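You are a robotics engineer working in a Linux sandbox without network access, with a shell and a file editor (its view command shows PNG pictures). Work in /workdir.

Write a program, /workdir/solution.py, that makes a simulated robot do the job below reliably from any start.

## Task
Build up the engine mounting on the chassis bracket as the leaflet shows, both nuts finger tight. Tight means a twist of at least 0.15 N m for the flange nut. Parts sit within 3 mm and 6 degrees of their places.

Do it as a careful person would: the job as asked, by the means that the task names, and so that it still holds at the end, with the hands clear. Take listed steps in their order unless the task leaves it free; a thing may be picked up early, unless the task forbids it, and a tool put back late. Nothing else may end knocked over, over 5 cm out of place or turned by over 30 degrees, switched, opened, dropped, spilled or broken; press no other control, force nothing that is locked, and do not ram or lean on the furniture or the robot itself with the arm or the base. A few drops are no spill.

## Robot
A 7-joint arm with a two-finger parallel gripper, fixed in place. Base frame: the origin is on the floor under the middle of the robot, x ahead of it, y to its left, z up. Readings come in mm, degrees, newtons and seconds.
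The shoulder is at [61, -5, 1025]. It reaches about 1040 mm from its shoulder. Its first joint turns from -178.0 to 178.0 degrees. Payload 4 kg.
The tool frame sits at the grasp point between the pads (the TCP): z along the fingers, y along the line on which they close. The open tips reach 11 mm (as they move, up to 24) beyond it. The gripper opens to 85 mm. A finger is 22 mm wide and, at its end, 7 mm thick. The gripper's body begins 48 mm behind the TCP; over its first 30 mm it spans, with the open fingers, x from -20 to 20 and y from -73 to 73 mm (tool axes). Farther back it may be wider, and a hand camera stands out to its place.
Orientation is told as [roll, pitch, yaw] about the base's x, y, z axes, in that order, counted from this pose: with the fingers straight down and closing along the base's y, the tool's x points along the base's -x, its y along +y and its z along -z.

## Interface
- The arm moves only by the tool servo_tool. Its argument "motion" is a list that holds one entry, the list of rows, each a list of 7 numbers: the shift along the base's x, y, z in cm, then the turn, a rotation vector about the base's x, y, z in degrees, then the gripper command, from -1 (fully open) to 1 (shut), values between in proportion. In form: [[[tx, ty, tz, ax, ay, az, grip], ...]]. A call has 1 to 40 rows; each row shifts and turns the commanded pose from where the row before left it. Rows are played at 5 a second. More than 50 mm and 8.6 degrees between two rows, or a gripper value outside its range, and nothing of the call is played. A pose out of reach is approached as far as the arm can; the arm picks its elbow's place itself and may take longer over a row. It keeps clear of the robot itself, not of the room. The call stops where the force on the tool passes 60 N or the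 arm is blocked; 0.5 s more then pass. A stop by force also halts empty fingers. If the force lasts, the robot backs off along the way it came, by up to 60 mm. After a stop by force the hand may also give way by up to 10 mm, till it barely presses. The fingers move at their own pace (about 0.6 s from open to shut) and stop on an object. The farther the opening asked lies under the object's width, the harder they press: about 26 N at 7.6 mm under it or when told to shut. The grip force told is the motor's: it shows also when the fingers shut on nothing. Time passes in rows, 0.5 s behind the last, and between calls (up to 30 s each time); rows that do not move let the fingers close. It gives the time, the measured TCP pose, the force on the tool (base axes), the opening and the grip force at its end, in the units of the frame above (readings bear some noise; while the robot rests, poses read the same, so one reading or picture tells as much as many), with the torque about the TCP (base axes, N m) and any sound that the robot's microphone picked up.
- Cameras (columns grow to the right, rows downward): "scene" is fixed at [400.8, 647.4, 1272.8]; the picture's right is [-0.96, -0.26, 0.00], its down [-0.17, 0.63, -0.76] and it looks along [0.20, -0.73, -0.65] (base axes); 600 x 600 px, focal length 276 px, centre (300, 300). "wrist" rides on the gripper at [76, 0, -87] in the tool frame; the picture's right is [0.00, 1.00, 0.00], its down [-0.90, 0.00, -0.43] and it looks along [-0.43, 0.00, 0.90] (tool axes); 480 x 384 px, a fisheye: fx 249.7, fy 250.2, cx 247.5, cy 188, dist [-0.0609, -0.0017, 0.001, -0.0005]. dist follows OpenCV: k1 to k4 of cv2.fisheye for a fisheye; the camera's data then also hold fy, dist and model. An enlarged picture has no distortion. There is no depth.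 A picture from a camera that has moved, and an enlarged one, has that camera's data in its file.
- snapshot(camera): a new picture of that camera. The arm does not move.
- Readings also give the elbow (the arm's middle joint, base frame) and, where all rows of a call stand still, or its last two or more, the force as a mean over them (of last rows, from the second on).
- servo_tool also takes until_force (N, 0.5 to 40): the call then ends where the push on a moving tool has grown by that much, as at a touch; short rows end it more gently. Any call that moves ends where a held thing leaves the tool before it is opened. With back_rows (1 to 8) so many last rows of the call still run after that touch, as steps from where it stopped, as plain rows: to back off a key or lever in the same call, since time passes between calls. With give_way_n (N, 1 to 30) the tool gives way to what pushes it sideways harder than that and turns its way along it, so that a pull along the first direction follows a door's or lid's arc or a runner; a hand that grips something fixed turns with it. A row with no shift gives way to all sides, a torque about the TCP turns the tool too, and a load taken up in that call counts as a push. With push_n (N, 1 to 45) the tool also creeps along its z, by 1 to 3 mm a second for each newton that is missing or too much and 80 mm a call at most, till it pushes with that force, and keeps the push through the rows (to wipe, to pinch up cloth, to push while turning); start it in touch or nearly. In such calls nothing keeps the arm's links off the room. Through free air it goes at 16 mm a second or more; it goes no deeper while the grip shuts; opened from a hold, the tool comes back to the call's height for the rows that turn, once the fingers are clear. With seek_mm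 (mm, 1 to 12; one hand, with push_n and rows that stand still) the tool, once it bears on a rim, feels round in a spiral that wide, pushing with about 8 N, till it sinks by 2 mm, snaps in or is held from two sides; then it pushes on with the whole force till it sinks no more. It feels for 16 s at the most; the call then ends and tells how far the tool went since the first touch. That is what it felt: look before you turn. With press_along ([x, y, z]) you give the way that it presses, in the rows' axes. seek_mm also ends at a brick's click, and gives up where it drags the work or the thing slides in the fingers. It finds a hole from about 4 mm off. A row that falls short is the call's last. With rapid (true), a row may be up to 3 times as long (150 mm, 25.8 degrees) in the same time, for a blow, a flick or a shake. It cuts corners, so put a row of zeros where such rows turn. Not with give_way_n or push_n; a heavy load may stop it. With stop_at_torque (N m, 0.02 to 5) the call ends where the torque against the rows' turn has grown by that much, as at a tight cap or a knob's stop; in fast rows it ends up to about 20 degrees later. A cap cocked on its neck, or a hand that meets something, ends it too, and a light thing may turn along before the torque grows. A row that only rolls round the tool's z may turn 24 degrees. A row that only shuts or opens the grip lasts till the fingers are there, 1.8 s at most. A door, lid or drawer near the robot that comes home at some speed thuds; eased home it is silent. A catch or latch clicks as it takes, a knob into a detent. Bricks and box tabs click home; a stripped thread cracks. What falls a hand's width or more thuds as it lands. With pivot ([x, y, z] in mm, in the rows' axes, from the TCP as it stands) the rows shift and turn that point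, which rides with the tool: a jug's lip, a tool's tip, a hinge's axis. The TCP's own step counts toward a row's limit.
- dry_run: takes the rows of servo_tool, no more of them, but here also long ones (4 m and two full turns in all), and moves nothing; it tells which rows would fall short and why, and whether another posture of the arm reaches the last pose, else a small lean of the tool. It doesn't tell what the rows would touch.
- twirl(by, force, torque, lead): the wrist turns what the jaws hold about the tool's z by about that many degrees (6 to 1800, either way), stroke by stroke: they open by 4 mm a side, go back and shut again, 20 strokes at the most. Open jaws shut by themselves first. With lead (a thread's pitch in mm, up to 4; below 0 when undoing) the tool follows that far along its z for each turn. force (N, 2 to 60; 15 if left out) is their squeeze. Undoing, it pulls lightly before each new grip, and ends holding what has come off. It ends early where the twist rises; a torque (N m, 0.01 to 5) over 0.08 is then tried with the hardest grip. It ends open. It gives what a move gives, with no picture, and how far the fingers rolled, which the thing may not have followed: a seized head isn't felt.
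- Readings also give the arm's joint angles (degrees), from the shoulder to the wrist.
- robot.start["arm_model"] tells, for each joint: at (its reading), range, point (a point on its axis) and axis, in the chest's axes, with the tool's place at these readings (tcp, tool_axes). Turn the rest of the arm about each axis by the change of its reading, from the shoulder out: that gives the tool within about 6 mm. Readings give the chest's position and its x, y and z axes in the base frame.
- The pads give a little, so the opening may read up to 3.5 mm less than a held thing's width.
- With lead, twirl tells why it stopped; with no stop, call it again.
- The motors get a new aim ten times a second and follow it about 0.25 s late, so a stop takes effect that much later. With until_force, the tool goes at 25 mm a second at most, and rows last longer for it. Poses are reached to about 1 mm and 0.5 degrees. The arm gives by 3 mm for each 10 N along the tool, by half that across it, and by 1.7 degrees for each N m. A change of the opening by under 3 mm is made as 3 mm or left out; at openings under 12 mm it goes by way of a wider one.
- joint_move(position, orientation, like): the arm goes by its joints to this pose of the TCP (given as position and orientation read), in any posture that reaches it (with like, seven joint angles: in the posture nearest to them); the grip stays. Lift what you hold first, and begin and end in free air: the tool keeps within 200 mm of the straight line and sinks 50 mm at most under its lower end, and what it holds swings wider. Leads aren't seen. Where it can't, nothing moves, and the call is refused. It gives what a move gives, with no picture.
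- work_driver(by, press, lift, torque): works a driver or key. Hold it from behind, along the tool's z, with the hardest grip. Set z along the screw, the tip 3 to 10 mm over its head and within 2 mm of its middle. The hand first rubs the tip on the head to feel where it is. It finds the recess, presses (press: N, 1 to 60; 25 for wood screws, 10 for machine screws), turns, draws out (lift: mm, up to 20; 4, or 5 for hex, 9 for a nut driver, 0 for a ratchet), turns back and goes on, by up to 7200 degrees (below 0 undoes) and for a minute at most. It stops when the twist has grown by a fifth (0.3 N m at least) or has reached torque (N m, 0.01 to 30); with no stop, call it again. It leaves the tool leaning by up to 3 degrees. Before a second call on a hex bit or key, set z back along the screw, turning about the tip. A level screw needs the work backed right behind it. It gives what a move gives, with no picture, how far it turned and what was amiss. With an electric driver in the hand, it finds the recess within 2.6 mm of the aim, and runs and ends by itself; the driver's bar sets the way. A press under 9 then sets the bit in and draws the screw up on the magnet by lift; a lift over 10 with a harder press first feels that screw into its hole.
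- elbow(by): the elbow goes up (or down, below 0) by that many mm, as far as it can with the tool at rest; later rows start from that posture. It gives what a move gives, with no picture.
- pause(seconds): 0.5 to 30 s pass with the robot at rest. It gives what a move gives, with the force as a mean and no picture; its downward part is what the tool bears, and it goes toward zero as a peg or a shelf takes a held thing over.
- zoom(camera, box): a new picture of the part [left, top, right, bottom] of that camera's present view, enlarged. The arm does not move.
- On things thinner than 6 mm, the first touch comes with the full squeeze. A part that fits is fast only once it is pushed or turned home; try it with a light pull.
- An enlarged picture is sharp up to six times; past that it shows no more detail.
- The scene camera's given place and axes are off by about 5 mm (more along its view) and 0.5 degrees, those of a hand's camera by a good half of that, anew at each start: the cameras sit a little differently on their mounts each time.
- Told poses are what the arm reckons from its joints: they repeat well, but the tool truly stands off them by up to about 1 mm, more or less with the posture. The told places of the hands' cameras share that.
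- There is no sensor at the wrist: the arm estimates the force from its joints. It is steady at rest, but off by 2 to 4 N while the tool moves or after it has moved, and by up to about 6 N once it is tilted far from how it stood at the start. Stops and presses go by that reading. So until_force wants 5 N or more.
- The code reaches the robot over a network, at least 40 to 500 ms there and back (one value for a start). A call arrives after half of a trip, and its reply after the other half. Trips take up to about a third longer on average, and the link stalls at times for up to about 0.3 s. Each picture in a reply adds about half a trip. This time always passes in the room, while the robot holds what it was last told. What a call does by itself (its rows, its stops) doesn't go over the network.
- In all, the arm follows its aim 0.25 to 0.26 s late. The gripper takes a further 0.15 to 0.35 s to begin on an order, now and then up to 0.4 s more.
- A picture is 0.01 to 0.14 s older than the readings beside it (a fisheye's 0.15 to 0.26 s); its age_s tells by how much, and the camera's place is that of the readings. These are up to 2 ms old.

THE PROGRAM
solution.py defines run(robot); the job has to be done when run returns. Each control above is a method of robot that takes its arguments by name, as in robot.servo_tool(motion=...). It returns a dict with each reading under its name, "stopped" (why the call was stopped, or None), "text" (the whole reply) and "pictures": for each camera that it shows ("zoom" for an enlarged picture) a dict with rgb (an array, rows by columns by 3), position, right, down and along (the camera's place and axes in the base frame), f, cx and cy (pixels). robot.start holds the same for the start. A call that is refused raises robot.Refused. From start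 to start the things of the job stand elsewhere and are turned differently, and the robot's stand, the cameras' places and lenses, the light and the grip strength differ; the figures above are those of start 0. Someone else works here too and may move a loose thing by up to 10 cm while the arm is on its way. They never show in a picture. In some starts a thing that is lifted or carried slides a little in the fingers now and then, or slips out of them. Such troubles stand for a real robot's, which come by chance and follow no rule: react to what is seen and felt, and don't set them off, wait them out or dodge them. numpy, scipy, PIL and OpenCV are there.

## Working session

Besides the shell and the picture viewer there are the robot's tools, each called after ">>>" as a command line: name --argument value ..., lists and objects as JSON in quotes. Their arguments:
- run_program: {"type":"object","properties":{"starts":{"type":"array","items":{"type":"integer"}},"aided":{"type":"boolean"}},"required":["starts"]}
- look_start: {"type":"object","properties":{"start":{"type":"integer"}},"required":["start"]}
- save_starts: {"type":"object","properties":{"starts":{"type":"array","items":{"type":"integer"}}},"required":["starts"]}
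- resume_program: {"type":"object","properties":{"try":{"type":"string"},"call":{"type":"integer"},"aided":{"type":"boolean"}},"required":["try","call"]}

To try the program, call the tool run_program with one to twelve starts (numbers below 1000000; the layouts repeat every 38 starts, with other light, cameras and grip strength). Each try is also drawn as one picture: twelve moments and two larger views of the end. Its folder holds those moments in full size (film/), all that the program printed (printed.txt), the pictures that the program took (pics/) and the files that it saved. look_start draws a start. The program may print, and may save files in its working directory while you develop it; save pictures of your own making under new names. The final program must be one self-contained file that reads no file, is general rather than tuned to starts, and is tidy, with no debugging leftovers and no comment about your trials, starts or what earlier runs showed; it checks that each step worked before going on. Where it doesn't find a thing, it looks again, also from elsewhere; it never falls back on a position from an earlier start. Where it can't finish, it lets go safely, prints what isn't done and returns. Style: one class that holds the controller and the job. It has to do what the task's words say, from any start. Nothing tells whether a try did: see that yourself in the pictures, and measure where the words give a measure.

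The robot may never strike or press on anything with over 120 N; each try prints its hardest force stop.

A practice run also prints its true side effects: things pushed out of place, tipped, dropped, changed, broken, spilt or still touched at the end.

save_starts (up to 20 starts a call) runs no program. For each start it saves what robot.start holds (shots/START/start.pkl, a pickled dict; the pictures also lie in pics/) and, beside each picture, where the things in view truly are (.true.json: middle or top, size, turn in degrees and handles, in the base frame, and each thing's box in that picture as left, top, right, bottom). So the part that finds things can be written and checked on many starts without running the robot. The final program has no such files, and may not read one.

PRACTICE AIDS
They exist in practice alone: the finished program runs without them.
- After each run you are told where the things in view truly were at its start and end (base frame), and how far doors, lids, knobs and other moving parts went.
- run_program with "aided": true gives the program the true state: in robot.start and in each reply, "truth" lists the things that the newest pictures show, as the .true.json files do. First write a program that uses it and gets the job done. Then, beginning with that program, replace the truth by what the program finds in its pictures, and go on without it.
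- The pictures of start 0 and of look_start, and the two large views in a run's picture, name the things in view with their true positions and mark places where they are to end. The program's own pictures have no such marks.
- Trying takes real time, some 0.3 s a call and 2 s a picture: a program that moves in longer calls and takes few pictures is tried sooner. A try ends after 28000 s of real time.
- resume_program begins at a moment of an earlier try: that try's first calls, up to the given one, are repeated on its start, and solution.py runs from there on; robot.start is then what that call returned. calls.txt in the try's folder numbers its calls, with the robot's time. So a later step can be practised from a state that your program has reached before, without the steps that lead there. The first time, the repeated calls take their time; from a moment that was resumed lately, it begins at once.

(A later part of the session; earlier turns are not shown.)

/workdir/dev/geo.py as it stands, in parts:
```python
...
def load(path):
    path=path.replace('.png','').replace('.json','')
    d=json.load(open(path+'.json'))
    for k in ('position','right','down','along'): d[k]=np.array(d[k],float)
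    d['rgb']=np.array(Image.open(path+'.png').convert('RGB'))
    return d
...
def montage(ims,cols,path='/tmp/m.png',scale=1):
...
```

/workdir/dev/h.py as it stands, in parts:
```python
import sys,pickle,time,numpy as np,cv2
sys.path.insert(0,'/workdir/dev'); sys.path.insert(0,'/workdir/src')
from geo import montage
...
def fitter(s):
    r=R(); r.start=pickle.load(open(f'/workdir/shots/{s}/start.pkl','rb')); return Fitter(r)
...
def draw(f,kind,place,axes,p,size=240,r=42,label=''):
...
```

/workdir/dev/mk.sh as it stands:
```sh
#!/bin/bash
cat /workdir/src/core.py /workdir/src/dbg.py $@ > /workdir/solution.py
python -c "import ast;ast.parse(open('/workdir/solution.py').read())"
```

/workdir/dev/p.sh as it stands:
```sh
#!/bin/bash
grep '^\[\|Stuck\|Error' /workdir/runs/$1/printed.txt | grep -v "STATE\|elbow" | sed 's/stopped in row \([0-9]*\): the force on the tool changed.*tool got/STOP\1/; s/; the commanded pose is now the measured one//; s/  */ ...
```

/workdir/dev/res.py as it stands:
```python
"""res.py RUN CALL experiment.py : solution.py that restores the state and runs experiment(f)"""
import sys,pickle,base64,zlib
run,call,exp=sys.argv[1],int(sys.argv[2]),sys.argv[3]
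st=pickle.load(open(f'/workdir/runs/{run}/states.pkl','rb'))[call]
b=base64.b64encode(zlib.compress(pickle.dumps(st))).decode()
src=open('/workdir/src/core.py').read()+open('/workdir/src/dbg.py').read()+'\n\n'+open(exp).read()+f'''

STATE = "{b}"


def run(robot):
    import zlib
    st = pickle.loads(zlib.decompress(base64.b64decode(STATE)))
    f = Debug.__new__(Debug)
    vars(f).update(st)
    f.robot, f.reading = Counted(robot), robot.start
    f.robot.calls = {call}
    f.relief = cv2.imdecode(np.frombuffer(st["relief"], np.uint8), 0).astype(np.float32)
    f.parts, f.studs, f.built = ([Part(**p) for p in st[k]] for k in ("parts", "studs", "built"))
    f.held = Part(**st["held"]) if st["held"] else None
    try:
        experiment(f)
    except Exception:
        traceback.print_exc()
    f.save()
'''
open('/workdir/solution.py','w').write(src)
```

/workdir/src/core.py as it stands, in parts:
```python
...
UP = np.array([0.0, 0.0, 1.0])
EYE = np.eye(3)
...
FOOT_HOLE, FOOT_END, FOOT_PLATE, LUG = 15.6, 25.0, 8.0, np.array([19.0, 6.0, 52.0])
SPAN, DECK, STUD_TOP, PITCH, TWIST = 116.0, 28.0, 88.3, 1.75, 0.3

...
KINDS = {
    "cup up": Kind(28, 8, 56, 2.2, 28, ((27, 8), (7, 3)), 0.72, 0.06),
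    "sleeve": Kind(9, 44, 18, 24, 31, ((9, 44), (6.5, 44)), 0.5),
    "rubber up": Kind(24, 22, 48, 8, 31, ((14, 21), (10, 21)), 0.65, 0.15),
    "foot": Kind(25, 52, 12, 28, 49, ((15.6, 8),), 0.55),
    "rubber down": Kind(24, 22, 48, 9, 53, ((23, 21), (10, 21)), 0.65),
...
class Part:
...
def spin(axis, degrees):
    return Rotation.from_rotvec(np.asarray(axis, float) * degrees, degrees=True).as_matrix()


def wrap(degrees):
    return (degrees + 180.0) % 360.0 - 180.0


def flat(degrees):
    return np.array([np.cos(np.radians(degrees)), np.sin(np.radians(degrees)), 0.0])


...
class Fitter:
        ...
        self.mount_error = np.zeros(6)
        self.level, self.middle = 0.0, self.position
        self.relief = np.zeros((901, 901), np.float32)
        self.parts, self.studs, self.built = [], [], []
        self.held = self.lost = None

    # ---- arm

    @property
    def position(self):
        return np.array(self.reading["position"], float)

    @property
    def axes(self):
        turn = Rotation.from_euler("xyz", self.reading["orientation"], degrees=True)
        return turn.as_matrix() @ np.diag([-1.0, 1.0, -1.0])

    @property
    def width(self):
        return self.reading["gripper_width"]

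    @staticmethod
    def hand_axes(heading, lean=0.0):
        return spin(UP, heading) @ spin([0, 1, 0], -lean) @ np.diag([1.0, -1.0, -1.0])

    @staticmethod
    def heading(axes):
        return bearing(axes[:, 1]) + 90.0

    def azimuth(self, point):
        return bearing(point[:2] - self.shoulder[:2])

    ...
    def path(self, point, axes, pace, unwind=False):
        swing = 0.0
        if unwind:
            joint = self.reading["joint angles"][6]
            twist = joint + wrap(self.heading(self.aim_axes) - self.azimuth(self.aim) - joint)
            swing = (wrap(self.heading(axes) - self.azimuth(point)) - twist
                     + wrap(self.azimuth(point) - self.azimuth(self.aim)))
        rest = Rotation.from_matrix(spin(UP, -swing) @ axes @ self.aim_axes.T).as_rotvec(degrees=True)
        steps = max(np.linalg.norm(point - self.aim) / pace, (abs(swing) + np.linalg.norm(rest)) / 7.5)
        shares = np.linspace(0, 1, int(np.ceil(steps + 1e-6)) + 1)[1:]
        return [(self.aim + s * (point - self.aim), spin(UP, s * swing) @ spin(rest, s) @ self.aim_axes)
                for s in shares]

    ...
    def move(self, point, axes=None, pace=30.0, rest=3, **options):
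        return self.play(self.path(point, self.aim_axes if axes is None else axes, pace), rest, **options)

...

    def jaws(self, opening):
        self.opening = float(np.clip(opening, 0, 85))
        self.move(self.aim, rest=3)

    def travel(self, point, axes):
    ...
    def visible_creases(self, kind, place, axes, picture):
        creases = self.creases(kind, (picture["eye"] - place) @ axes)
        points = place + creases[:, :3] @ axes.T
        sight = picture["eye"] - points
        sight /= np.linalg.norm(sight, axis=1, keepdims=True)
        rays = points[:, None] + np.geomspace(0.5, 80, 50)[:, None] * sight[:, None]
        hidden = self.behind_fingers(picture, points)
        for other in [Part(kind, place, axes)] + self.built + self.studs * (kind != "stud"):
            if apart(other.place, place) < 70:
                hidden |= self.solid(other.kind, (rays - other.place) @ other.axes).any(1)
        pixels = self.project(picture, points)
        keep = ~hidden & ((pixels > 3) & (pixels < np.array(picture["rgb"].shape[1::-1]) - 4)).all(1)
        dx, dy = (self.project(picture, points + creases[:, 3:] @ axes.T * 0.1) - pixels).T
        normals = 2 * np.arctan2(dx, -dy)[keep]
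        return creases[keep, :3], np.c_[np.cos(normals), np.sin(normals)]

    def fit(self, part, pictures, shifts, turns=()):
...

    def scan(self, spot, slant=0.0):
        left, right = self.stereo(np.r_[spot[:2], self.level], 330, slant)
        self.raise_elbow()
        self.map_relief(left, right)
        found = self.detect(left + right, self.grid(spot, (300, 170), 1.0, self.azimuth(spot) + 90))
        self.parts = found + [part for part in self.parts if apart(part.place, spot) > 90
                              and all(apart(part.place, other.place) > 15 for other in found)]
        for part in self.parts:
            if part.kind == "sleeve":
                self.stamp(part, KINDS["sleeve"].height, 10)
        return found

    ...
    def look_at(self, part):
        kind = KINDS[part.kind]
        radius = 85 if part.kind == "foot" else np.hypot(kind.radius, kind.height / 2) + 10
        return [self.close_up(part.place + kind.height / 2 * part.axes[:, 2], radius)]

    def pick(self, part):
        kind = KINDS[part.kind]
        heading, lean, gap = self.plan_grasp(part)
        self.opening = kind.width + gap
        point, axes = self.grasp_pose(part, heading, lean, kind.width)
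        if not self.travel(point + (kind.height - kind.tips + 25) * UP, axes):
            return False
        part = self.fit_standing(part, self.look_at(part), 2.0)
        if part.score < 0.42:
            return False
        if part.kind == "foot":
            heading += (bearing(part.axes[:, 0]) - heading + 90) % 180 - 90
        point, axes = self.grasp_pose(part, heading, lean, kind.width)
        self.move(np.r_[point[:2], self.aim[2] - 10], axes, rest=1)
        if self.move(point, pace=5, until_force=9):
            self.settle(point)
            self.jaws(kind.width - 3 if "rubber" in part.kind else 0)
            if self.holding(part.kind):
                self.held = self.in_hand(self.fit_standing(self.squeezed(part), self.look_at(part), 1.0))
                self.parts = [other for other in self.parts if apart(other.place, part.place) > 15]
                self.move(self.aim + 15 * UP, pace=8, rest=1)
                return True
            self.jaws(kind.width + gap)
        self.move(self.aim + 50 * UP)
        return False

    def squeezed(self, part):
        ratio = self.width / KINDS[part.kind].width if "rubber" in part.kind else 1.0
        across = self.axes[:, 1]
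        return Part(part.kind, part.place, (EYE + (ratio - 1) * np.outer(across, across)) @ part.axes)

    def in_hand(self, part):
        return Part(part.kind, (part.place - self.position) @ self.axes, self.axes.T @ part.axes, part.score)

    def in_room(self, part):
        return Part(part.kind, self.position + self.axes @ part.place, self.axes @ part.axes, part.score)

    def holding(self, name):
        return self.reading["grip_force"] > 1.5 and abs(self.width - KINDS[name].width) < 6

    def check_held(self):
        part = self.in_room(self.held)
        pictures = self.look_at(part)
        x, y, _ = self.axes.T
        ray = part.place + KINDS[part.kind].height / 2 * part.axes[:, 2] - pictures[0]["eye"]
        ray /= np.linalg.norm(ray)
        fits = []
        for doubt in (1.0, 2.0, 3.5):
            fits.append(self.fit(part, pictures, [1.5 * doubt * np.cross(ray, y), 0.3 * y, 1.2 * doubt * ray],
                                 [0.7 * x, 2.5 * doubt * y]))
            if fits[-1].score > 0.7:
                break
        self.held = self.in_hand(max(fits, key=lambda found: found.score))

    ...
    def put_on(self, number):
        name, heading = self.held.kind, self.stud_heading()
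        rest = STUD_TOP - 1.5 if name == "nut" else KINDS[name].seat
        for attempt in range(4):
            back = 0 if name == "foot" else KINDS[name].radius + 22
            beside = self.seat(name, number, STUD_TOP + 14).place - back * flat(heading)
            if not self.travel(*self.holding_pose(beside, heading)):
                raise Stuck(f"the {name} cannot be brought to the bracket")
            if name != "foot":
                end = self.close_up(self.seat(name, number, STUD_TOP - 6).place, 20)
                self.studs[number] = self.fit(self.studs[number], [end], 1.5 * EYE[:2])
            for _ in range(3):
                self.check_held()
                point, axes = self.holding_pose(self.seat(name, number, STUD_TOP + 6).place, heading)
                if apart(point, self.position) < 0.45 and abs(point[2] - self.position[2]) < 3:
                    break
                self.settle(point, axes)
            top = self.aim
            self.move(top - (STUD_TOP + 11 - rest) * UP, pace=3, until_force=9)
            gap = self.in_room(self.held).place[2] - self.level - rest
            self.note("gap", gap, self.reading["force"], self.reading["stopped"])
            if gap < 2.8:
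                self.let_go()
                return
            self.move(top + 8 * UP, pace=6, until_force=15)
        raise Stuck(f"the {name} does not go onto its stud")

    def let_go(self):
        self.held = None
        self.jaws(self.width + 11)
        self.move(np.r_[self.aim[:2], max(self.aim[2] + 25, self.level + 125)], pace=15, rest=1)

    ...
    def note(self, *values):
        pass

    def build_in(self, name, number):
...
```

View /tmp/m.png

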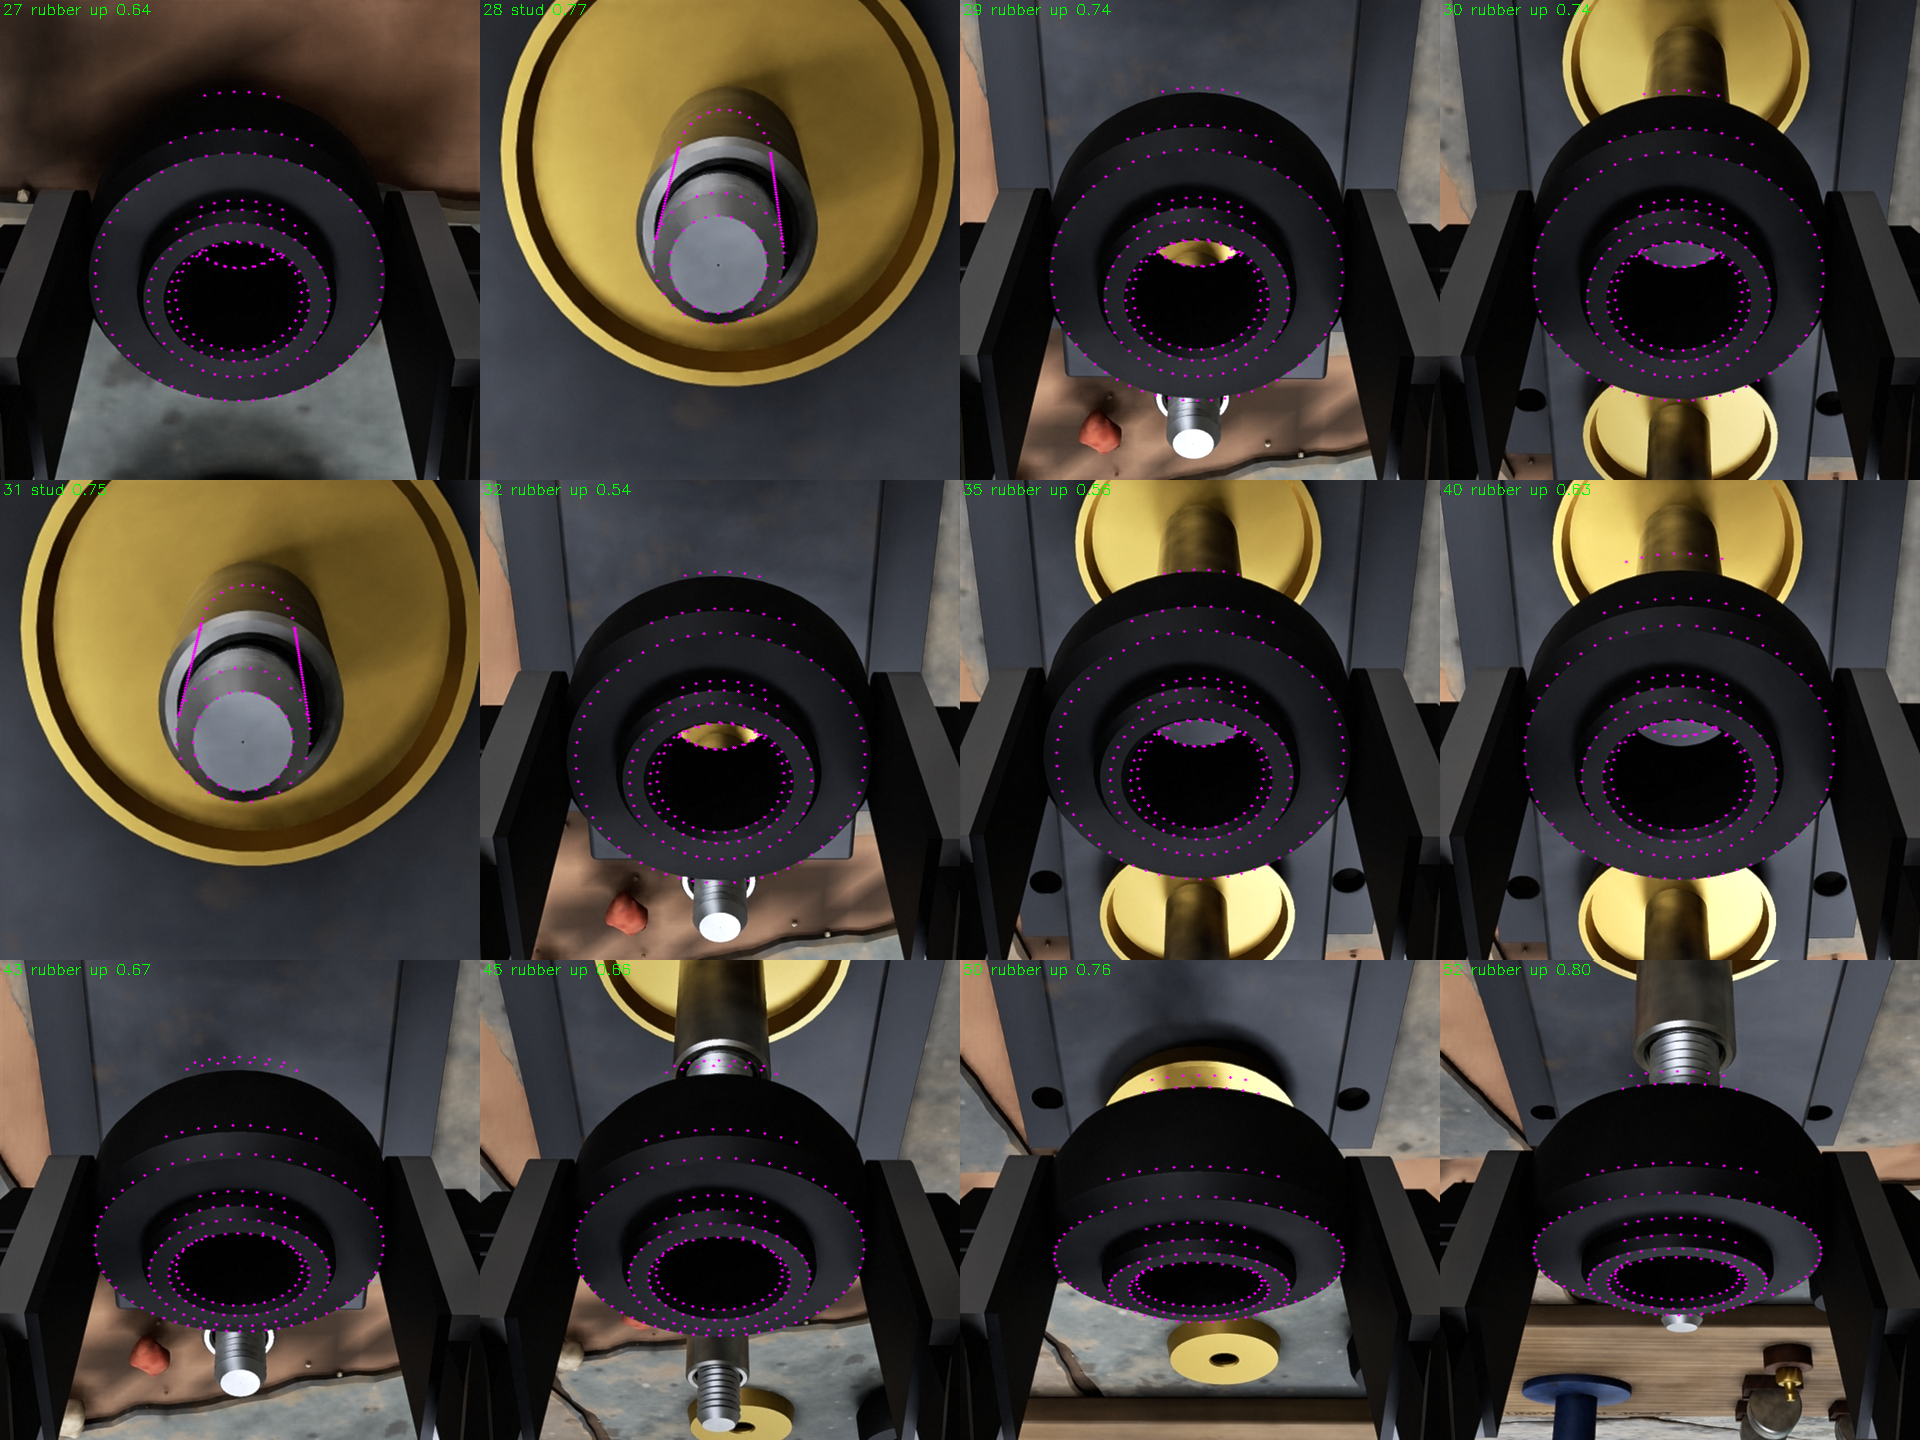

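```bash
cd /workdir && sed -i 's|self.solid(other.kind, (rays - other.place) @ other.axes)|self.solid(other.kind, (rays - other.place) @ np.linalg.inv(other.axes).T)|' src/core.py && cd dev && cat > squ.py <<'EOF'
from h import *
f=fitter(0); ims=[]
for run,idx in (('012_start3',[27,33,39]),('017_start3',[29,32]),('012_start2',[41,49]),('017_start0',[37])):
    L=pickle.load(open(f'/workdir/runs/{run}/log.pkl','rb'))
    for i in idx:
        a,b,pics,sh,tu=L['fits'][i]; p=pics[0]; pos,ax,w=p['hand']; x,y,z=ax.T
        U,_,V=np.linalg.svd(a['axes']); R=U@V
        res=[]
        for sy in np.arange(w/48-0.04,w/48+0.05,0.02):
            for sx in (1,1.02,1.04,1.07):
                S=EYE+(sy-1)*np.outer(y,y)+(sx-1)*np.outer(x,x)
                r=f.fit(Part(a['kind'],a['place'],S@R),pics,[x,y,0.3*z]); res.append((r.score,sy,sx,r))
        res.sort(key=lambda t:-t[0]); r=res[0][3]
        print(run,i,a['kind'],w,round(w/48,3),[np.round(t[:3],3) for t in res[:3]],(r.place-pos)@ax)
        ims.append(draw(f,r.kind,r.place,r.axes,p,size=400,r=34))
montage(ims,4)
EOF
python squ.py
```

```text
012_start3 27 rubber up 39.6 0.825 [array([0.61, 0.82, 1.  ]), array([0.57, 0.84, 1.  ]), array([0.56, 0.82, 1.02])] [-0.11  0.22 29.39]
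012_start3 33 rubber up 39.6 0.825 [array([0.72, 0.82, 1.  ]), array([0.7 , 0.84, 1.  ]), array([0.66, 0.82, 1.02])] [-0.16  0.39 31.58]
012_start3 39 rubber up 39.2 0.817 [array([0.66, 0.84, 1.  ]), array([0.65, 0.82, 1.  ]), array([0.58, 0.84, 1.02])] [-0.42 -0.16 32.49]
017_start3 29 rubber up 44.8 0.933 [array([0.76, 0.97, 1.  ]), array([0.76, 0.95, 1.  ]), array([0.68, 0.97, 1.02])] [-0.33 -0.22 29.99]
017_start3 32 rubber up 46.4 0.967 [array([0.72, 0.99, 1.  ]), array([0.67, 1.01, 1.  ]), array([0.66, 0.97, 1.  ])] [ 0.15 -0.32 28.83]
012_start2 41 rubber down 39.1 0.815 [array([0.66, 0.83, 1.  ]), array([0.61, 0.81, 1.  ]), array([0.6 , 0.85, 1.  ])] [-0.67 -0.29 31.7 ]
012_start2 49 rubber down 38.8 0.808 [array([0.68, 0.83, 1.  ]), array([0.66, 0.85, 1.  ]), array([0.63, 0.83, 1.02])] [-0.32 -0.31 30.5 ]
017_start0 37 rubber up 46.4 0.967 [array([0.9 , 0.97, 1.  ]), array([0.88, 0.99, 1.  ]), array([0.83, 0.97, 1.02])] [-0.12 -0.59 28.92]
```

View /tmp/m.png

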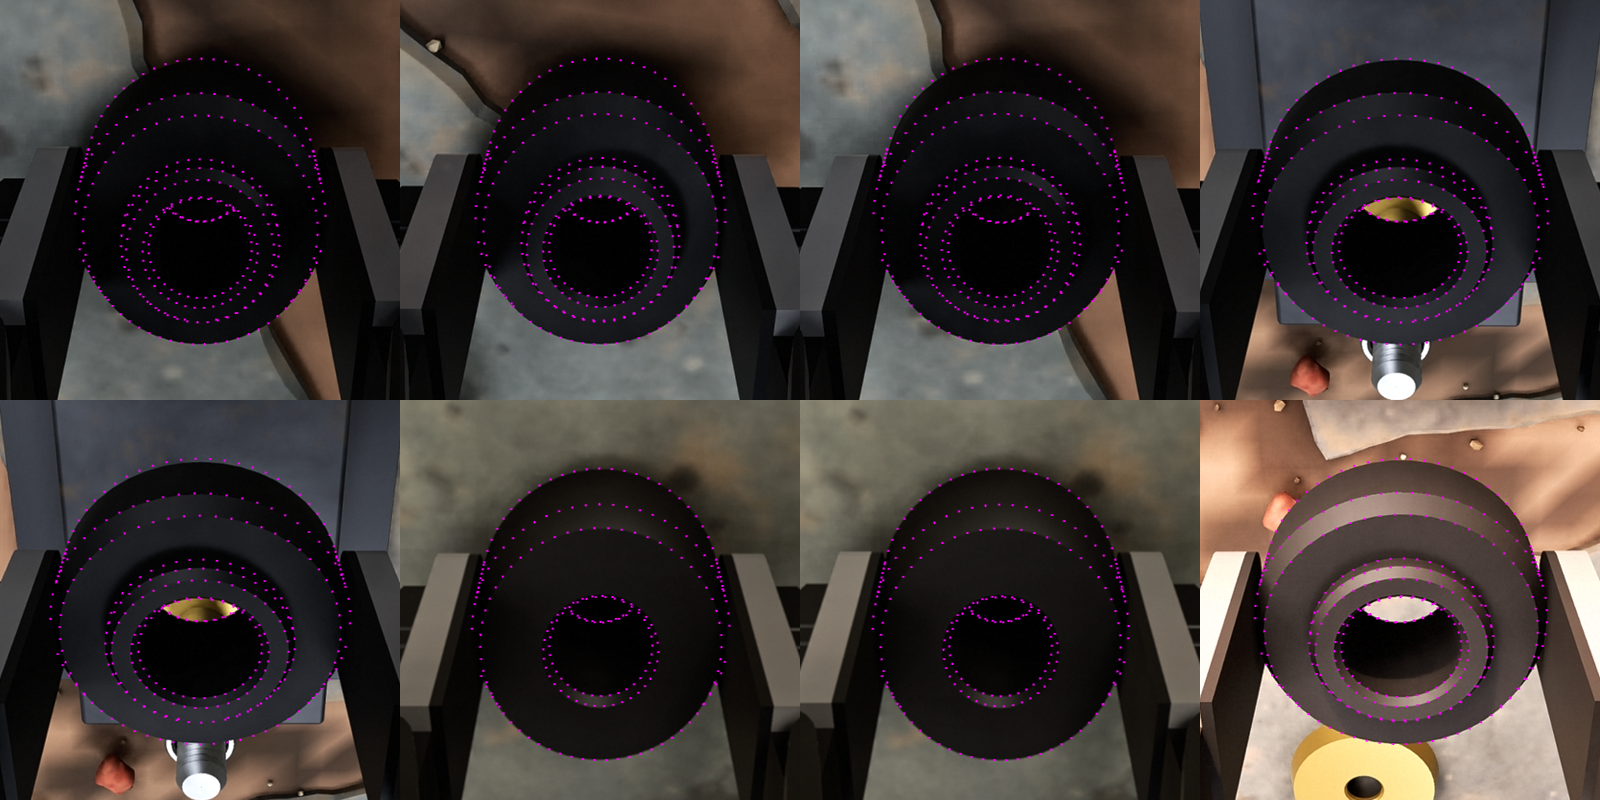

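```bash
cd /workdir && cat > dev/ed.py <<'EOF'
class Ed:
    def __init__(self,p): self.p=p; self.s=open(p).read()
    def rep(self,a,b):
        assert self.s.count(a)==1,(self.s.count(a),a)
        self.s=self.s.replace(a,b)
    def between(self,a,b,new):
        assert self.s.count(a)==1,(self.s.count(a),a)
        i=self.s.index(a); j=self.s.index(b,i+1) if b else len(self.s)
        self.s=self.s[:i]+new+self.s[j:]
    def save(self): open(self.p,'w').write(self.s)
EOF
python - <<'EOF'
import sys; sys.path.insert(0,'/workdir/dev')
from ed import Ed
e=Ed('/workdir/src/core.py')
e.between('''            joint = self.reading["joint angles"][6]''','        rest = Rotation','''            joint, flip = self.reading["joint angles"][6], 180 * self.flipped
            twist = joint + wrap(self.heading(self.aim_axes) - self.azimuth(self.aim) + flip - joint)
            swing = (wrap(self.heading(axes) - self.azimuth(point) + flip) - twist
                     + wrap(self.azimuth(point) - self.azimuth(self.aim)))
''')
e.rep('''    @staticmethod
    def hand_axes(''','''    @property
    def flipped(self):
        return abs(self.reading["joint angles"][4]) > 90

    @staticmethod
    def hand_axes(''')
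e.rep('''    def jaws(self, opening):''','''    def unflip_wrist(self):
        if not self.flipped:
            return
        heading = self.azimuth(self.middle)
        point = np.r_[(self.shoulder + 490 * flat(heading))[:2], self.level + 270]
        self.travel(point, self.hand_axes(heading, 35) @ spin(UP, 90))
        joints = self.reading["joint angles"]
        self.note("unflip", joints)
        self.reading = self.robot.joint_move(position=self.reading["position"], orientation=self.reading["orientation"],
                                             like=[heading, 15, 0, 115, 0, 15, -90])
        self.note("unflip", self.reading["joint angles"], self.position - point)
        self.aim, self.aim_axes = self.position, self.axes
        self.move(point, self.hand_axes(heading) @ spin(UP, 90))

    def jaws(self, opening):''')
e.rep('''    def scan(self, spot, slant=0.0):
''','''    def scan(self, spot, slant=0.0):
        self.unflip_wrist()
''')
e.rep('kind.width - 3 if "rubber"','kind.width - 5 if "rubber"')
e.between('    def squeezed(','    def in_room(','''    def squeezed(self, part):
        ratio = min((self.width + 0.6) / KINDS[part.kind].width, 1.0) if "rubber" in part.kind else 1.0
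        across = self.axes[:, 1]
        return Part(part.kind, part.place, (EYE + (ratio - 1) * np.outer(across, across)) @ part.axes)

    def in_hand(self, part):
        left, _, right = np.linalg.svd(part.axes)
        return Part(part.kind, (part.place - self.position) @ self.axes, self.axes.T @ left @ right, part.score)

''')
e.rep('abs(self.width - KINDS[name].width) < 6','abs(self.width - KINDS[name].width) < 7')
e.rep('''        part = self.in_room(self.held)
        pictures = self.look_at(part)''','''        part = self.squeezed(self.in_room(self.held))
        pictures = self.look_at(part)''')
e.rep('''            if gap < 2.8:''','''            if gap < 2.8 or "rubber" in name and gap + rest < SLEEVE_TOP + 1.5:''')
e.rep("SPAN, DECK, STUD_TOP, PITCH, TWIST = 116.0, 28.0, 88.3, 1.75, 0.3","SPAN, DECK, SLEEVE_TOP, STUD_TOP, PITCH, TWIST = 116.0, 28.0, 75.0, 88.3, 1.75, 0.3")
e.rep('''        self.held = None
        self.jaws(self.width + 11)''','''        self.held = None
        self.jaws(self.width + 13)''')
e.save()
EOF
grep STATE runs/017_start1/printed.txt | head -12; grep STATE runs/017_start3/printed.txt | tail -3
cat > exp/flip.py <<'EOF'
def experiment(f):
    f.build_in("sleeve", 1)
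    f.build_in("rubber up", 0)
    f.build_in("rubber up", 1)
    f.note("J", f.reading["joint angles"])
EOF
```

```text
[89] STATE 65 look_for cup up
[137] STATE 86 before put_on cup up
[179] STATE 110 look_for cup up
[214] STATE 131 before put_on cup up
[257] STATE 155 look_for sleeve
[292] STATE 176 before put_on sleeve
[338] STATE 200 look_for sleeve
[370] STATE 220 before put_on sleeve
[402] STATE 238 look_for rubber up
[434] STATE 258 before put_on rubber up
[435] STATE 259 look_for rubber up
[466] STATE 281 look_for rubber up
[329] STATE 190 before put_on sleeve
[367] STATE 211 look_for rubber up
[401] STATE 230 before put_on rubber up
```

```bash
cd /workdir && python dev/res.py 017_start1 200 exp/flip.py
```

```text
(no output)
```

>>> resume_program --try "017_start1" --call 200

```text
start 1: the program ran to its end; ended at 558 s after 123 calls; force stops 0; side effects: none; picture: runs/018_start1/film.png
truly, at the start (base frame, mm): 
truly, at the end (base frame, mm): 
w 17.6
[414] gap 0.52 [-0.3, -0.8, 0.6] stopped in row 24: the force on the tool changed by as much as was asked; the commanded pose now lies on the row's line, as far along as the tool got
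[416]   jaws 30.6 30.8 0.1 [-0.2, -0.6, 0.5]
[421]   fit6 sleeve 0.91 shift [ 0.23 -0.57  0.28] turn [0. 0. 0.] w 70.8
[421] sits sleeve 1 31 True
[421] STATE 244 look_for rubber up
[430] detect cup_down(-241,-22)0.96 rubber_up(-228,61)0.88 nut(18,120)0.70 nut(-160,-24)0.53
[430] plan rubber up [686.85 161.65 719.73] reach 643 twist -50 (0, 16)
[440]   fit7 rubber up 0.83 shift [-0.06  0.01 -0.  ] turn [0. 0. 0.] w 64.8
[454]   jaws 43 46.0 7.1 [-0.4, -1.4, -0.1]
[454]   fit8 rubber up 0.67 shift [-0.09 -0.36 -0.  ] turn [ 0. -0.  0.] w 46.0
[456] STATE 265 before put_on rubber up
[462]   fit9 stud 0.77 shift [-0.11 -0.32 -0.  ] turn [0. 0. 0.] w 46.0
[462]   fit10 rubber up 0.76 shift [-0.62 -0.18  0.8 ] turn [ 0.01 -0.31 -0.  ] w 46.0
[470]   fit11 rubber up 0.77 shift [-0.16 -0.17  0.03] turn [ 0.04 -0.05  0.  ] w 46.0
[478]   fit12 rubber up 0.77 shift [0.16 0.02 0.09] turn [-0.1   0.03  0.  ] w 46.0
[491] gap -1.12 [-1.3, -1.8, 1.2] stopped in row 24: the force on the tool changed by as much as was asked; the commanded pose now lies on the row's line, as far along as the tool got
[493]   jaws 60.5 61.2 0.0 [-0.9, -1.6, 0.7]
[498]   fit13 rubber up 0.81 shift [ 0.44 -0.18  0.28] turn [0. 0. 0.] w 70.0
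[498] sits rubber up 0 31 True
[498] STATE 289 look_for rubber up
[508] detect rubber_up(120,178)0.90 nut(18,120)0.78 nut(260,149)0.73
[508] plan rubber up [518.51 487.29 719.73] reach 668 twist 20 (0, 16)
[518]   fit14 rubber up 0.88 shift [ 0.06 -0.26  0.  ] turn [0. 0. 0.] w 64.0
[528]   jaws 43 45.6 8.2 [-0.4, -0.2, -0.7]
[528]   fit15 rubber up 0.65 shift [ 0.13  0.17 -0.  ] turn [ 0. -0.  0.] w 45.6
[530] STATE 308 before put_on rubber up
[536]   fit16 stud 0.81 shift [ 0.38  0.21 -0.  ] turn [0. 0. 0.] w 45.6
[536]   fit17 rubber up 0.78 shift [-0.01 -0.37  0.71] turn [ 0.03 -0.31  0.  ] w 45.6
[544]   fit18 rubber up 0.77 shift [-0.2  -0.18  0.07] turn [ 0.07 -0.13  0.  ] w 45.6
[551] gap -1.38 [-0.4, -1.1, 1.1] stopped in row 25: the force on the tool changed by as much as was asked; the commanded pose now lies on the row's line, as far along as the tool got
[553]   jaws 61.0 61.2 0.0 [-0.2, -0.8, 0.6]
[558]   fit19 rubber up 0.82 shift [-0.12 -0.67 -0.24] turn [0. 0. 0.] w 70.3
[558] sits rubber up 1 31 True
[558] J [43.5, 36.6, 6.4, 92.6, -5.1, 51.1, -80.2]
```

```bash
cd /workdir && R=$(ls runs | tail -1); dev/p.sh $R 170; grep -A3 Trace runs/$R/printed.txt | head
```

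```text
[343] unflip [1.6, 12.7, -37.0, 118.4, -150.4, -18.2, 62.5]
[352] unflip [29.6, 9.7, -3.4, 119.1, -0.8, 16.1, -88.5] [ 0.59 0.26 -0.03]
[364] detect rubber_up(-228,61)0.88 rubber_up(119,178)0.82 nut(18,120)0.78 sleeve(-62,98)0.82
[364] plan sleeve [593.74 304.08 719.73] reach 611 twist 0 (0, 16)
[372] fit0 sleeve 0.87 shift [-0.12 0.17 -0. ]  w 33.6
[386] jaws 0 17.6 23.9 [-0.6, -0.8, 0.4]
[386] fit1 sleeve 0.77 shift [-0.1 0.39 -0. ]  w 17.6
[393] fit2 stud 0.86 shift [ 0.06 -0.1 0. ]  w 17.6
[393] fit3 sleeve 0.82 shift [ 0.82 -0.53 -0.75] turn [-0.18 0.06 0. ] w 17.6
[402] fit4 sleeve 0.82 shift [ 0.09 -0. 0.37] turn [ 0.05 0.05 -0. ] w 17.6
[407] fit5 sleeve 0.83 shift [-0.08 0.05 -0.33] turn [0.03 0.08 0. ] w 17.6
[414] gap 0.52 [-0.3, -0.8, 0.6] STOP24
[416] jaws 30.6 30.8 0.1 [-0.2, -0.6, 0.5]
[421] fit6 sleeve 0.91 shift [ 0.23 -0.57 0.28]  w 70.8
[421] sits sleeve 1 31 True
[430] detect cup_down(-241,-22)0.96 rubber_up(-228,61)0.88 nut(18,120)0.70 nut(-160,-24)0.53
[430] plan rubber up [686.85 161.65 719.73] reach 643 twist -50 (0, 16)
[440] fit7 rubber up 0.83 shift [-0.06 0.01 -0. ]  w 64.8
[454] jaws 43 46.0 7.1 [-0.4, -1.4, -0.1]
[454] fit8 rubber up 0.67 shift [-0.09 -0.36 -0. ] turn [ 0. -0. 0.] w 46.0
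[462] fit9 stud 0.77 shift [-0.11 -0.32 -0. ]  w 46.0
[462] fit10 rubber up 0.76 shift [-0.62 -0.18 0.8 ] turn [ 0.01 -0.31 -0. ] w 46.0
[470] fit11 rubber up 0.77 shift [-0.16 -0.17 0.03] turn [ 0.04 -0.05 0. ] w 46.0
[478] fit12 rubber up 0.77 shift [0.16 0.02 0.09] turn [-0.1 0.03 0. ] w 46.0
[491] gap -1.12 [-1.3, -1.8, 1.2] STOP24
[493] jaws 60.5 61.2 0.0 [-0.9, -1.6, 0.7]
[498] fit13 rubber up 0.81 shift [ 0.44 -0.18 0.28]  w 70.0
[498] sits rubber up 0 31 True
[508] detect rubber_up(120,178)0.90 nut(18,120)0.78 nut(260,149)0.73
[508] plan rubber up [518.51 487.29 719.73] reach 668 twist 20 (0, 16)
[518] fit14 rubber up 0.88 shift [ 0.06 -0.26 0. ]  w 64.0
[528] jaws 43 45.6 8.2 [-0.4, -0.2, -0.7]
[528] fit15 rubber up 0.65 shift [ 0.13 0.17 -0. ] turn [ 0. -0. 0.] w 45.6
[536] fit16 stud 0.81 shift [ 0.38 0.21 -0. ]  w 45.6
[536] fit17 rubber up 0.78 shift [-0.01 -0.37 0.71] turn [ 0.03 -0.31 0. ] w 45.6
[544] fit18 rubber up 0.77 shift [-0.2 -0.18 0.07] turn [ 0.07 -0.13 0. ] w 45.6
[551] gap -1.38 [-0.4, -1.1, 1.1] STOP25
[553] jaws 61.0 61.2 0.0 [-0.2, -0.8, 0.6]
[558] fit19 rubber up 0.82 shift [-0.12 -0.67 -0.24]  w 70.3
[558] sits rubber up 1 31 True
[558] J [43.5, 36.6, 6.4, 92.6, -5.1, 51.1, -80.2]
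```

```bash
cd /workdir && dev/mk.sh
```

```text
(no output)
```

>>> run_program --starts '[3,4,5,6,7,11]'

```text
start 3: the program ran to its end; ended at 1368 s after 608 calls; force stops 0; side effects: none; picture: runs/019_start3/film.png
truly, at the start (base frame, mm): 
truly, at the end (base frame, mm): rubber cushion middle [592.0, 165.0, 762.0], turned 150.0 degrees; cup washer middle [593.0, 164.0, 794.0], turned -179.0 degrees; cup washer middle [511.0, 246.0, 794.0], turned 146.0 degrees; engine arm middle [552.0, 205.0, 795.0], turned -45.0 degrees; flange nut middle [593.0, 164.0, 805.0], turned -78.0 degrees; flange nut middle [511.0, 246.0, 805.0], turned 79.0 degrees; chassis bracket middle [552.0, 205.0, 764.0], turned -45.0 degrees; tile chip middle [471.0, 334.0, 724.0], turned -3.0 degrees; pebble middle [470.0, 383.0, 724.0], turned -58.0 degrees; pebble middle [617.0, 476.0, 725.0], turned 8.0 degrees; leaflet middle [820.0, 354.0, 853.0], turned -45.0 degrees; dust ring middle [454.0, 625.0, 753.0], turned -135.0 degrees; rusty mount middle [737.0, -100.0, 789.0], turned 45.0 degrees; joint board middle [293.0, 576.0, 769.0], turned -135.0 degrees; lorry joint cross middle [278.0, 590.0, 814.0], turned -135.0 degrees; dust ring middle [413.0, 666.0, 753.0], turned -135.0 degrees
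                                                                                                                                                                                                                                                                                                                                                                                                                                                                                                                                                                                                                                                                                                                                                                                                                                                                                                                                                                                                                                                                                                                                                                                                                                                                                                                                                                                                                                                                                                                                                                                                                                                                                                                                                                                                                                                                                                                                                                                                                                                                                                                                                                                                                                                                                                                                                                                                                                                                                                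                                                                                          
['DONE']

start 4: the program ran to its end; ended at 1308 s after 603 calls; force stops 0; side effects: none; picture: runs/019_start4/film.png
truly, at the start (base frame, mm): 
truly, at the end (base frame, mm): cup washer middle [304.0, 485.0, 794.0], turned -62.0 degrees; rubber cushion middle [186.0, 485.0, 762.0], turned 15.0 degrees; cup washer middle [188.0, 486.0, 794.0], turned 167.0 degrees; engine arm middle [245.0, 485.0, 795.0], turned 0.0 degrees; flange nut middle [187.0, 485.0, 805.0], turned -55.0 degrees; flange nut middle [303.0, 485.0, 805.0], turned 35.0 degrees; chassis bracket middle [245.0, 485.0, 764.0], turned 0.0 degrees; tile chip middle [97.0, 520.0, 724.0], turned 42.0 degrees; pebble middle [61.0, 553.0, 724.0], turned -13.0 degrees; pebble middle [100.0, 723.0, 725.0], turned 53.0 degrees; pebble middle [105.0, 784.0, 724.0], turned -71.0 degrees; leaflet middle [340.0, 828.0, 853.0], turned -3.0 degrees; dust ring middle [-121.0, 713.0, 753.0], turned -90.0 degrees; rusty mount middle [592.0, 400.0, 789.0], turned 90.0 degrees; needle cup middle [-200.0, 415.0, 754.0], turned -90.0 degrees; joint board middle [-200.0, 564.0, 769.0], turned -90.0 degrees
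                                                                                                                                                                                                                                                                                                                                                                                                                                                                                                                                                                                                                                                                                                                                                                                                                                                                                                                                                                                                                                                                                                                                                                                                                                                                                                                                                                                                                                                                                                                                                                                                                                                                                                                                                                                                                                                                                                                                                                                                                                                                                                                                                                                                                                                                                                                                                                                                                                                                                                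                                               
['DROPPED rubber down [ 165. -123.   45.]', 'DONE']

start 5: the program ran to its end; ended at 1227 s after 602 calls; force stops 0; side effects: none; picture: runs/019_start5/film.png
truly, at the start (base frame, mm): 
truly, at the end (base frame, mm): cup washer middle [628.0, 200.0, 752.0], turned -114.0 degrees; rubber cushion middle [546.0, 281.0, 762.0], turned 7.0 degrees; rubber cushion middle [629.0, 199.0, 784.0], turned -138.0 degrees; cup washer middle [629.0, 199.0, 794.0], turned 154.0 degrees; cup washer middle [547.0, 282.0, 752.0], turned 148.0 degrees; rubber cushion middle [628.0, 200.0, 762.0], turned -150.0 degrees; rubber cushion middle [546.0, 281.0, 784.0], turned -17.0 degrees; cup washer middle [547.0, 281.0, 794.0], turned -57.0 degrees; engine arm middle [588.0, 241.0, 795.0], turned 135.0 degrees; flange nut middle [628.0, 199.0, 805.0], turned -102.0 degrees; flange nut middle [546.0, 281.0, 805.0], turned -12.0 degrees; chassis bracket middle [587.0, 240.0, 764.0], turned -45.0 degrees; tile chip middle [507.0, 370.0, 724.0], turned -3.0 degrees; pebble middle [505.0, 418.0, 724.0], turned -58.0 degrees; pebble middle [653.0, 511.0, 725.0], turned 8.0 degrees; leaflet middle [855.0, 389.0, 853.0], turned -45.0 degrees
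                                                                                                                                                                                                                                                                                                                                                                                                                                                                                                                                                                                                                                                                                                                                                                                                                                                                                                                                                                                                                                                                                                                                                                                                                                                                                                                                                                                                                                                                                                                                                                                                                                                                                                                                                                                                                                                                                                                                                                                                                                                                                                                                                                                                                                                                                                                                                                                                                                                                                                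                                                                                          
['DONE']

start 6: the program ran to its end; ended at 1194 s after 612 calls; force stops 0; side effects: none; picture: runs/019_start6/film.png
truly, at the start (base frame, mm): 
truly, at the end (base frame, mm): rubber cushion middle [546.0, 211.0, 762.0], turned -151.0 degrees; rubber cushion middle [628.0, 129.0, 784.0], turned 157.0 degrees; cup washer middle [628.0, 129.0, 794.0], turned -88.0 degrees; cup washer middle [547.0, 211.0, 752.0], turned 34.0 degrees; rubber cushion middle [546.0, 210.0, 784.0], turned -131.0 degrees; cup washer middle [546.0, 211.0, 794.0], turned 154.0 degrees; engine arm middle [587.0, 169.0, 795.0], turned -45.0 degrees; flange nut middle [546.0, 211.0, 805.0], turned -84.0 degrees; flange nut middle [628.0, 129.0, 805.0], turned 82.0 degrees; chassis bracket middle [587.0, 170.0, 764.0], turned -45.0 degrees; tile chip middle [507.0, 299.0, 724.0], turned -3.0 degrees; pebble middle [505.0, 348.0, 724.0], turned -58.0 degrees; pebble middle [653.0, 441.0, 725.0], turned 8.0 degrees; leaflet middle [855.0, 318.0, 853.0], turned -45.0 degrees; grease nipple middle [282.0, 374.0, 753.0], turned -135.0 degrees; dust cap middle [227.0, 319.0, 742.0], turned -135.0 degrees
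                                                                                                                                                                                                                                                                                                                                                                                                                                                                                                                                                                                                                                                                                                                                                                                                                                                                                                                                                                                                                                                                                                                                                                                                                                                                                                                                                                                                                                                                                                                                                                                                                                                                                                                                                                                                                                                                                                                                                                                                                                                                                                                                                                                                                                                                                                                                                                                                                                                                                                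                                                                                          
['DONE']

start 7: the program ran to its end; ended at 1270 s after 588 calls; force stops 0; side effects: none; picture: runs/019_start7/film.png
truly, at the start (base frame, mm): 
truly, at the end (base frame, mm): rubber cushion middle [628.0, 128.0, 762.0], turned 69.0 degrees; cup washer middle [627.0, 129.0, 794.0], turned -127.0 degrees; cup washer middle [628.0, 129.0, 752.0], turned -179.0 degrees; cup washer middle [546.0, 211.0, 794.0], turned -69.0 degrees; engine arm middle [587.0, 169.0, 795.0], turned -45.0 degrees; flange nut middle [628.0, 129.0, 805.0], turned -61.0 degrees; flange nut middle [546.0, 211.0, 805.0], turned -20.0 degrees; chassis bracket middle [587.0, 170.0, 764.0], turned -45.0 degrees; tile chip middle [507.0, 299.0, 724.0], turned -3.0 degrees; pebble middle [505.0, 348.0, 724.0], turned -58.0 degrees; pebble middle [653.0, 441.0, 725.0], turned 8.0 degrees; leaflet middle [878.0, 327.0, 853.0], turned -49.0 degrees; dust ring middle [489.0, 590.0, 753.0], turned -135.0 degrees; rusty mount middle [772.0, -136.0, 789.0], turned 45.0 degrees; needle cup middle [223.0, 435.0, 754.0], turned -135.0 degrees; joint board middle [328.0, 540.0, 769.0], turned -135.0 degrees
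                                                                                                                                                                                                                                                                                                                                                                                                                                                                                                                                                                                                                                                                                                                                                                                                                                                                                                                                                                                                                                                                                                                                                                                                                                                                                                                                                                                                                                                                                                                                                                                                                                                                                                                                                                                                                                                                                                                                                                                                                                                                                                                                                                                                                                                                                                                                                                                                                                                                                                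                                                                                          
['DONE']

start 11: the program ran to its end; ended at 1306 s after 646 calls; force stops 0; side effects: none; picture: runs/019_start11/film.png
truly, at the start (base frame, mm): 
truly, at the end (base frame, mm): cup washer middle [484.0, -303.0, 794.0], turned -138.0 degrees; cup washer middle [484.0, -187.0, 752.0], turned 13.0 degrees; rubber cushion middle [484.0, -189.0, 762.0], turned -89.0 degrees; rubber cushion middle [485.0, -188.0, 784.0], turned -146.0 degrees; cup washer middle [484.0, -187.0, 794.0], turned 123.0 degrees; engine arm middle [485.0, -246.0, 795.0], turned -90.0 degrees; flange nut middle [485.0, -188.0, 805.0], turned -36.0 degrees; flange nut middle [484.0, -304.0, 805.0], turned 157.0 degrees; chassis bracket middle [484.0, -246.0, 764.0], turned -90.0 degrees; tile chip middle [520.0, -97.0, 724.0], turned -48.0 degrees; pebble middle [553.0, -61.0, 724.0], turned -103.0 degrees; pebble middle [723.0, -100.0, 725.0], turned -37.0 degrees; leaflet middle [788.0, -333.0, 853.0], turned -90.0 degrees; dust ring middle [713.0, 121.0, 753.0], turned 180.0 degrees; rusty mount middle [400.0, -592.0, 789.0], turned 0.0 degrees; needle cup middle [415.0, 200.0, 754.0], turned 180.0 degrees
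                                                                                                                                                                                                                                                                                                                                                                                                                                                                                                                                                                                                                                                                                                                                                                                                                                                                                                                                                                                                                                                                                                                                                                                                                                                                                                                                                                                                                                                                                                                                                                                                                                                                                                                                                                                                                                                                                                                                                                                                                                                                                                                                                                                                                                                                                                                                                                                                                                                                                                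                                               
['DROPPED rubber down [ -38. -140.   80.]', 'DONE']
```

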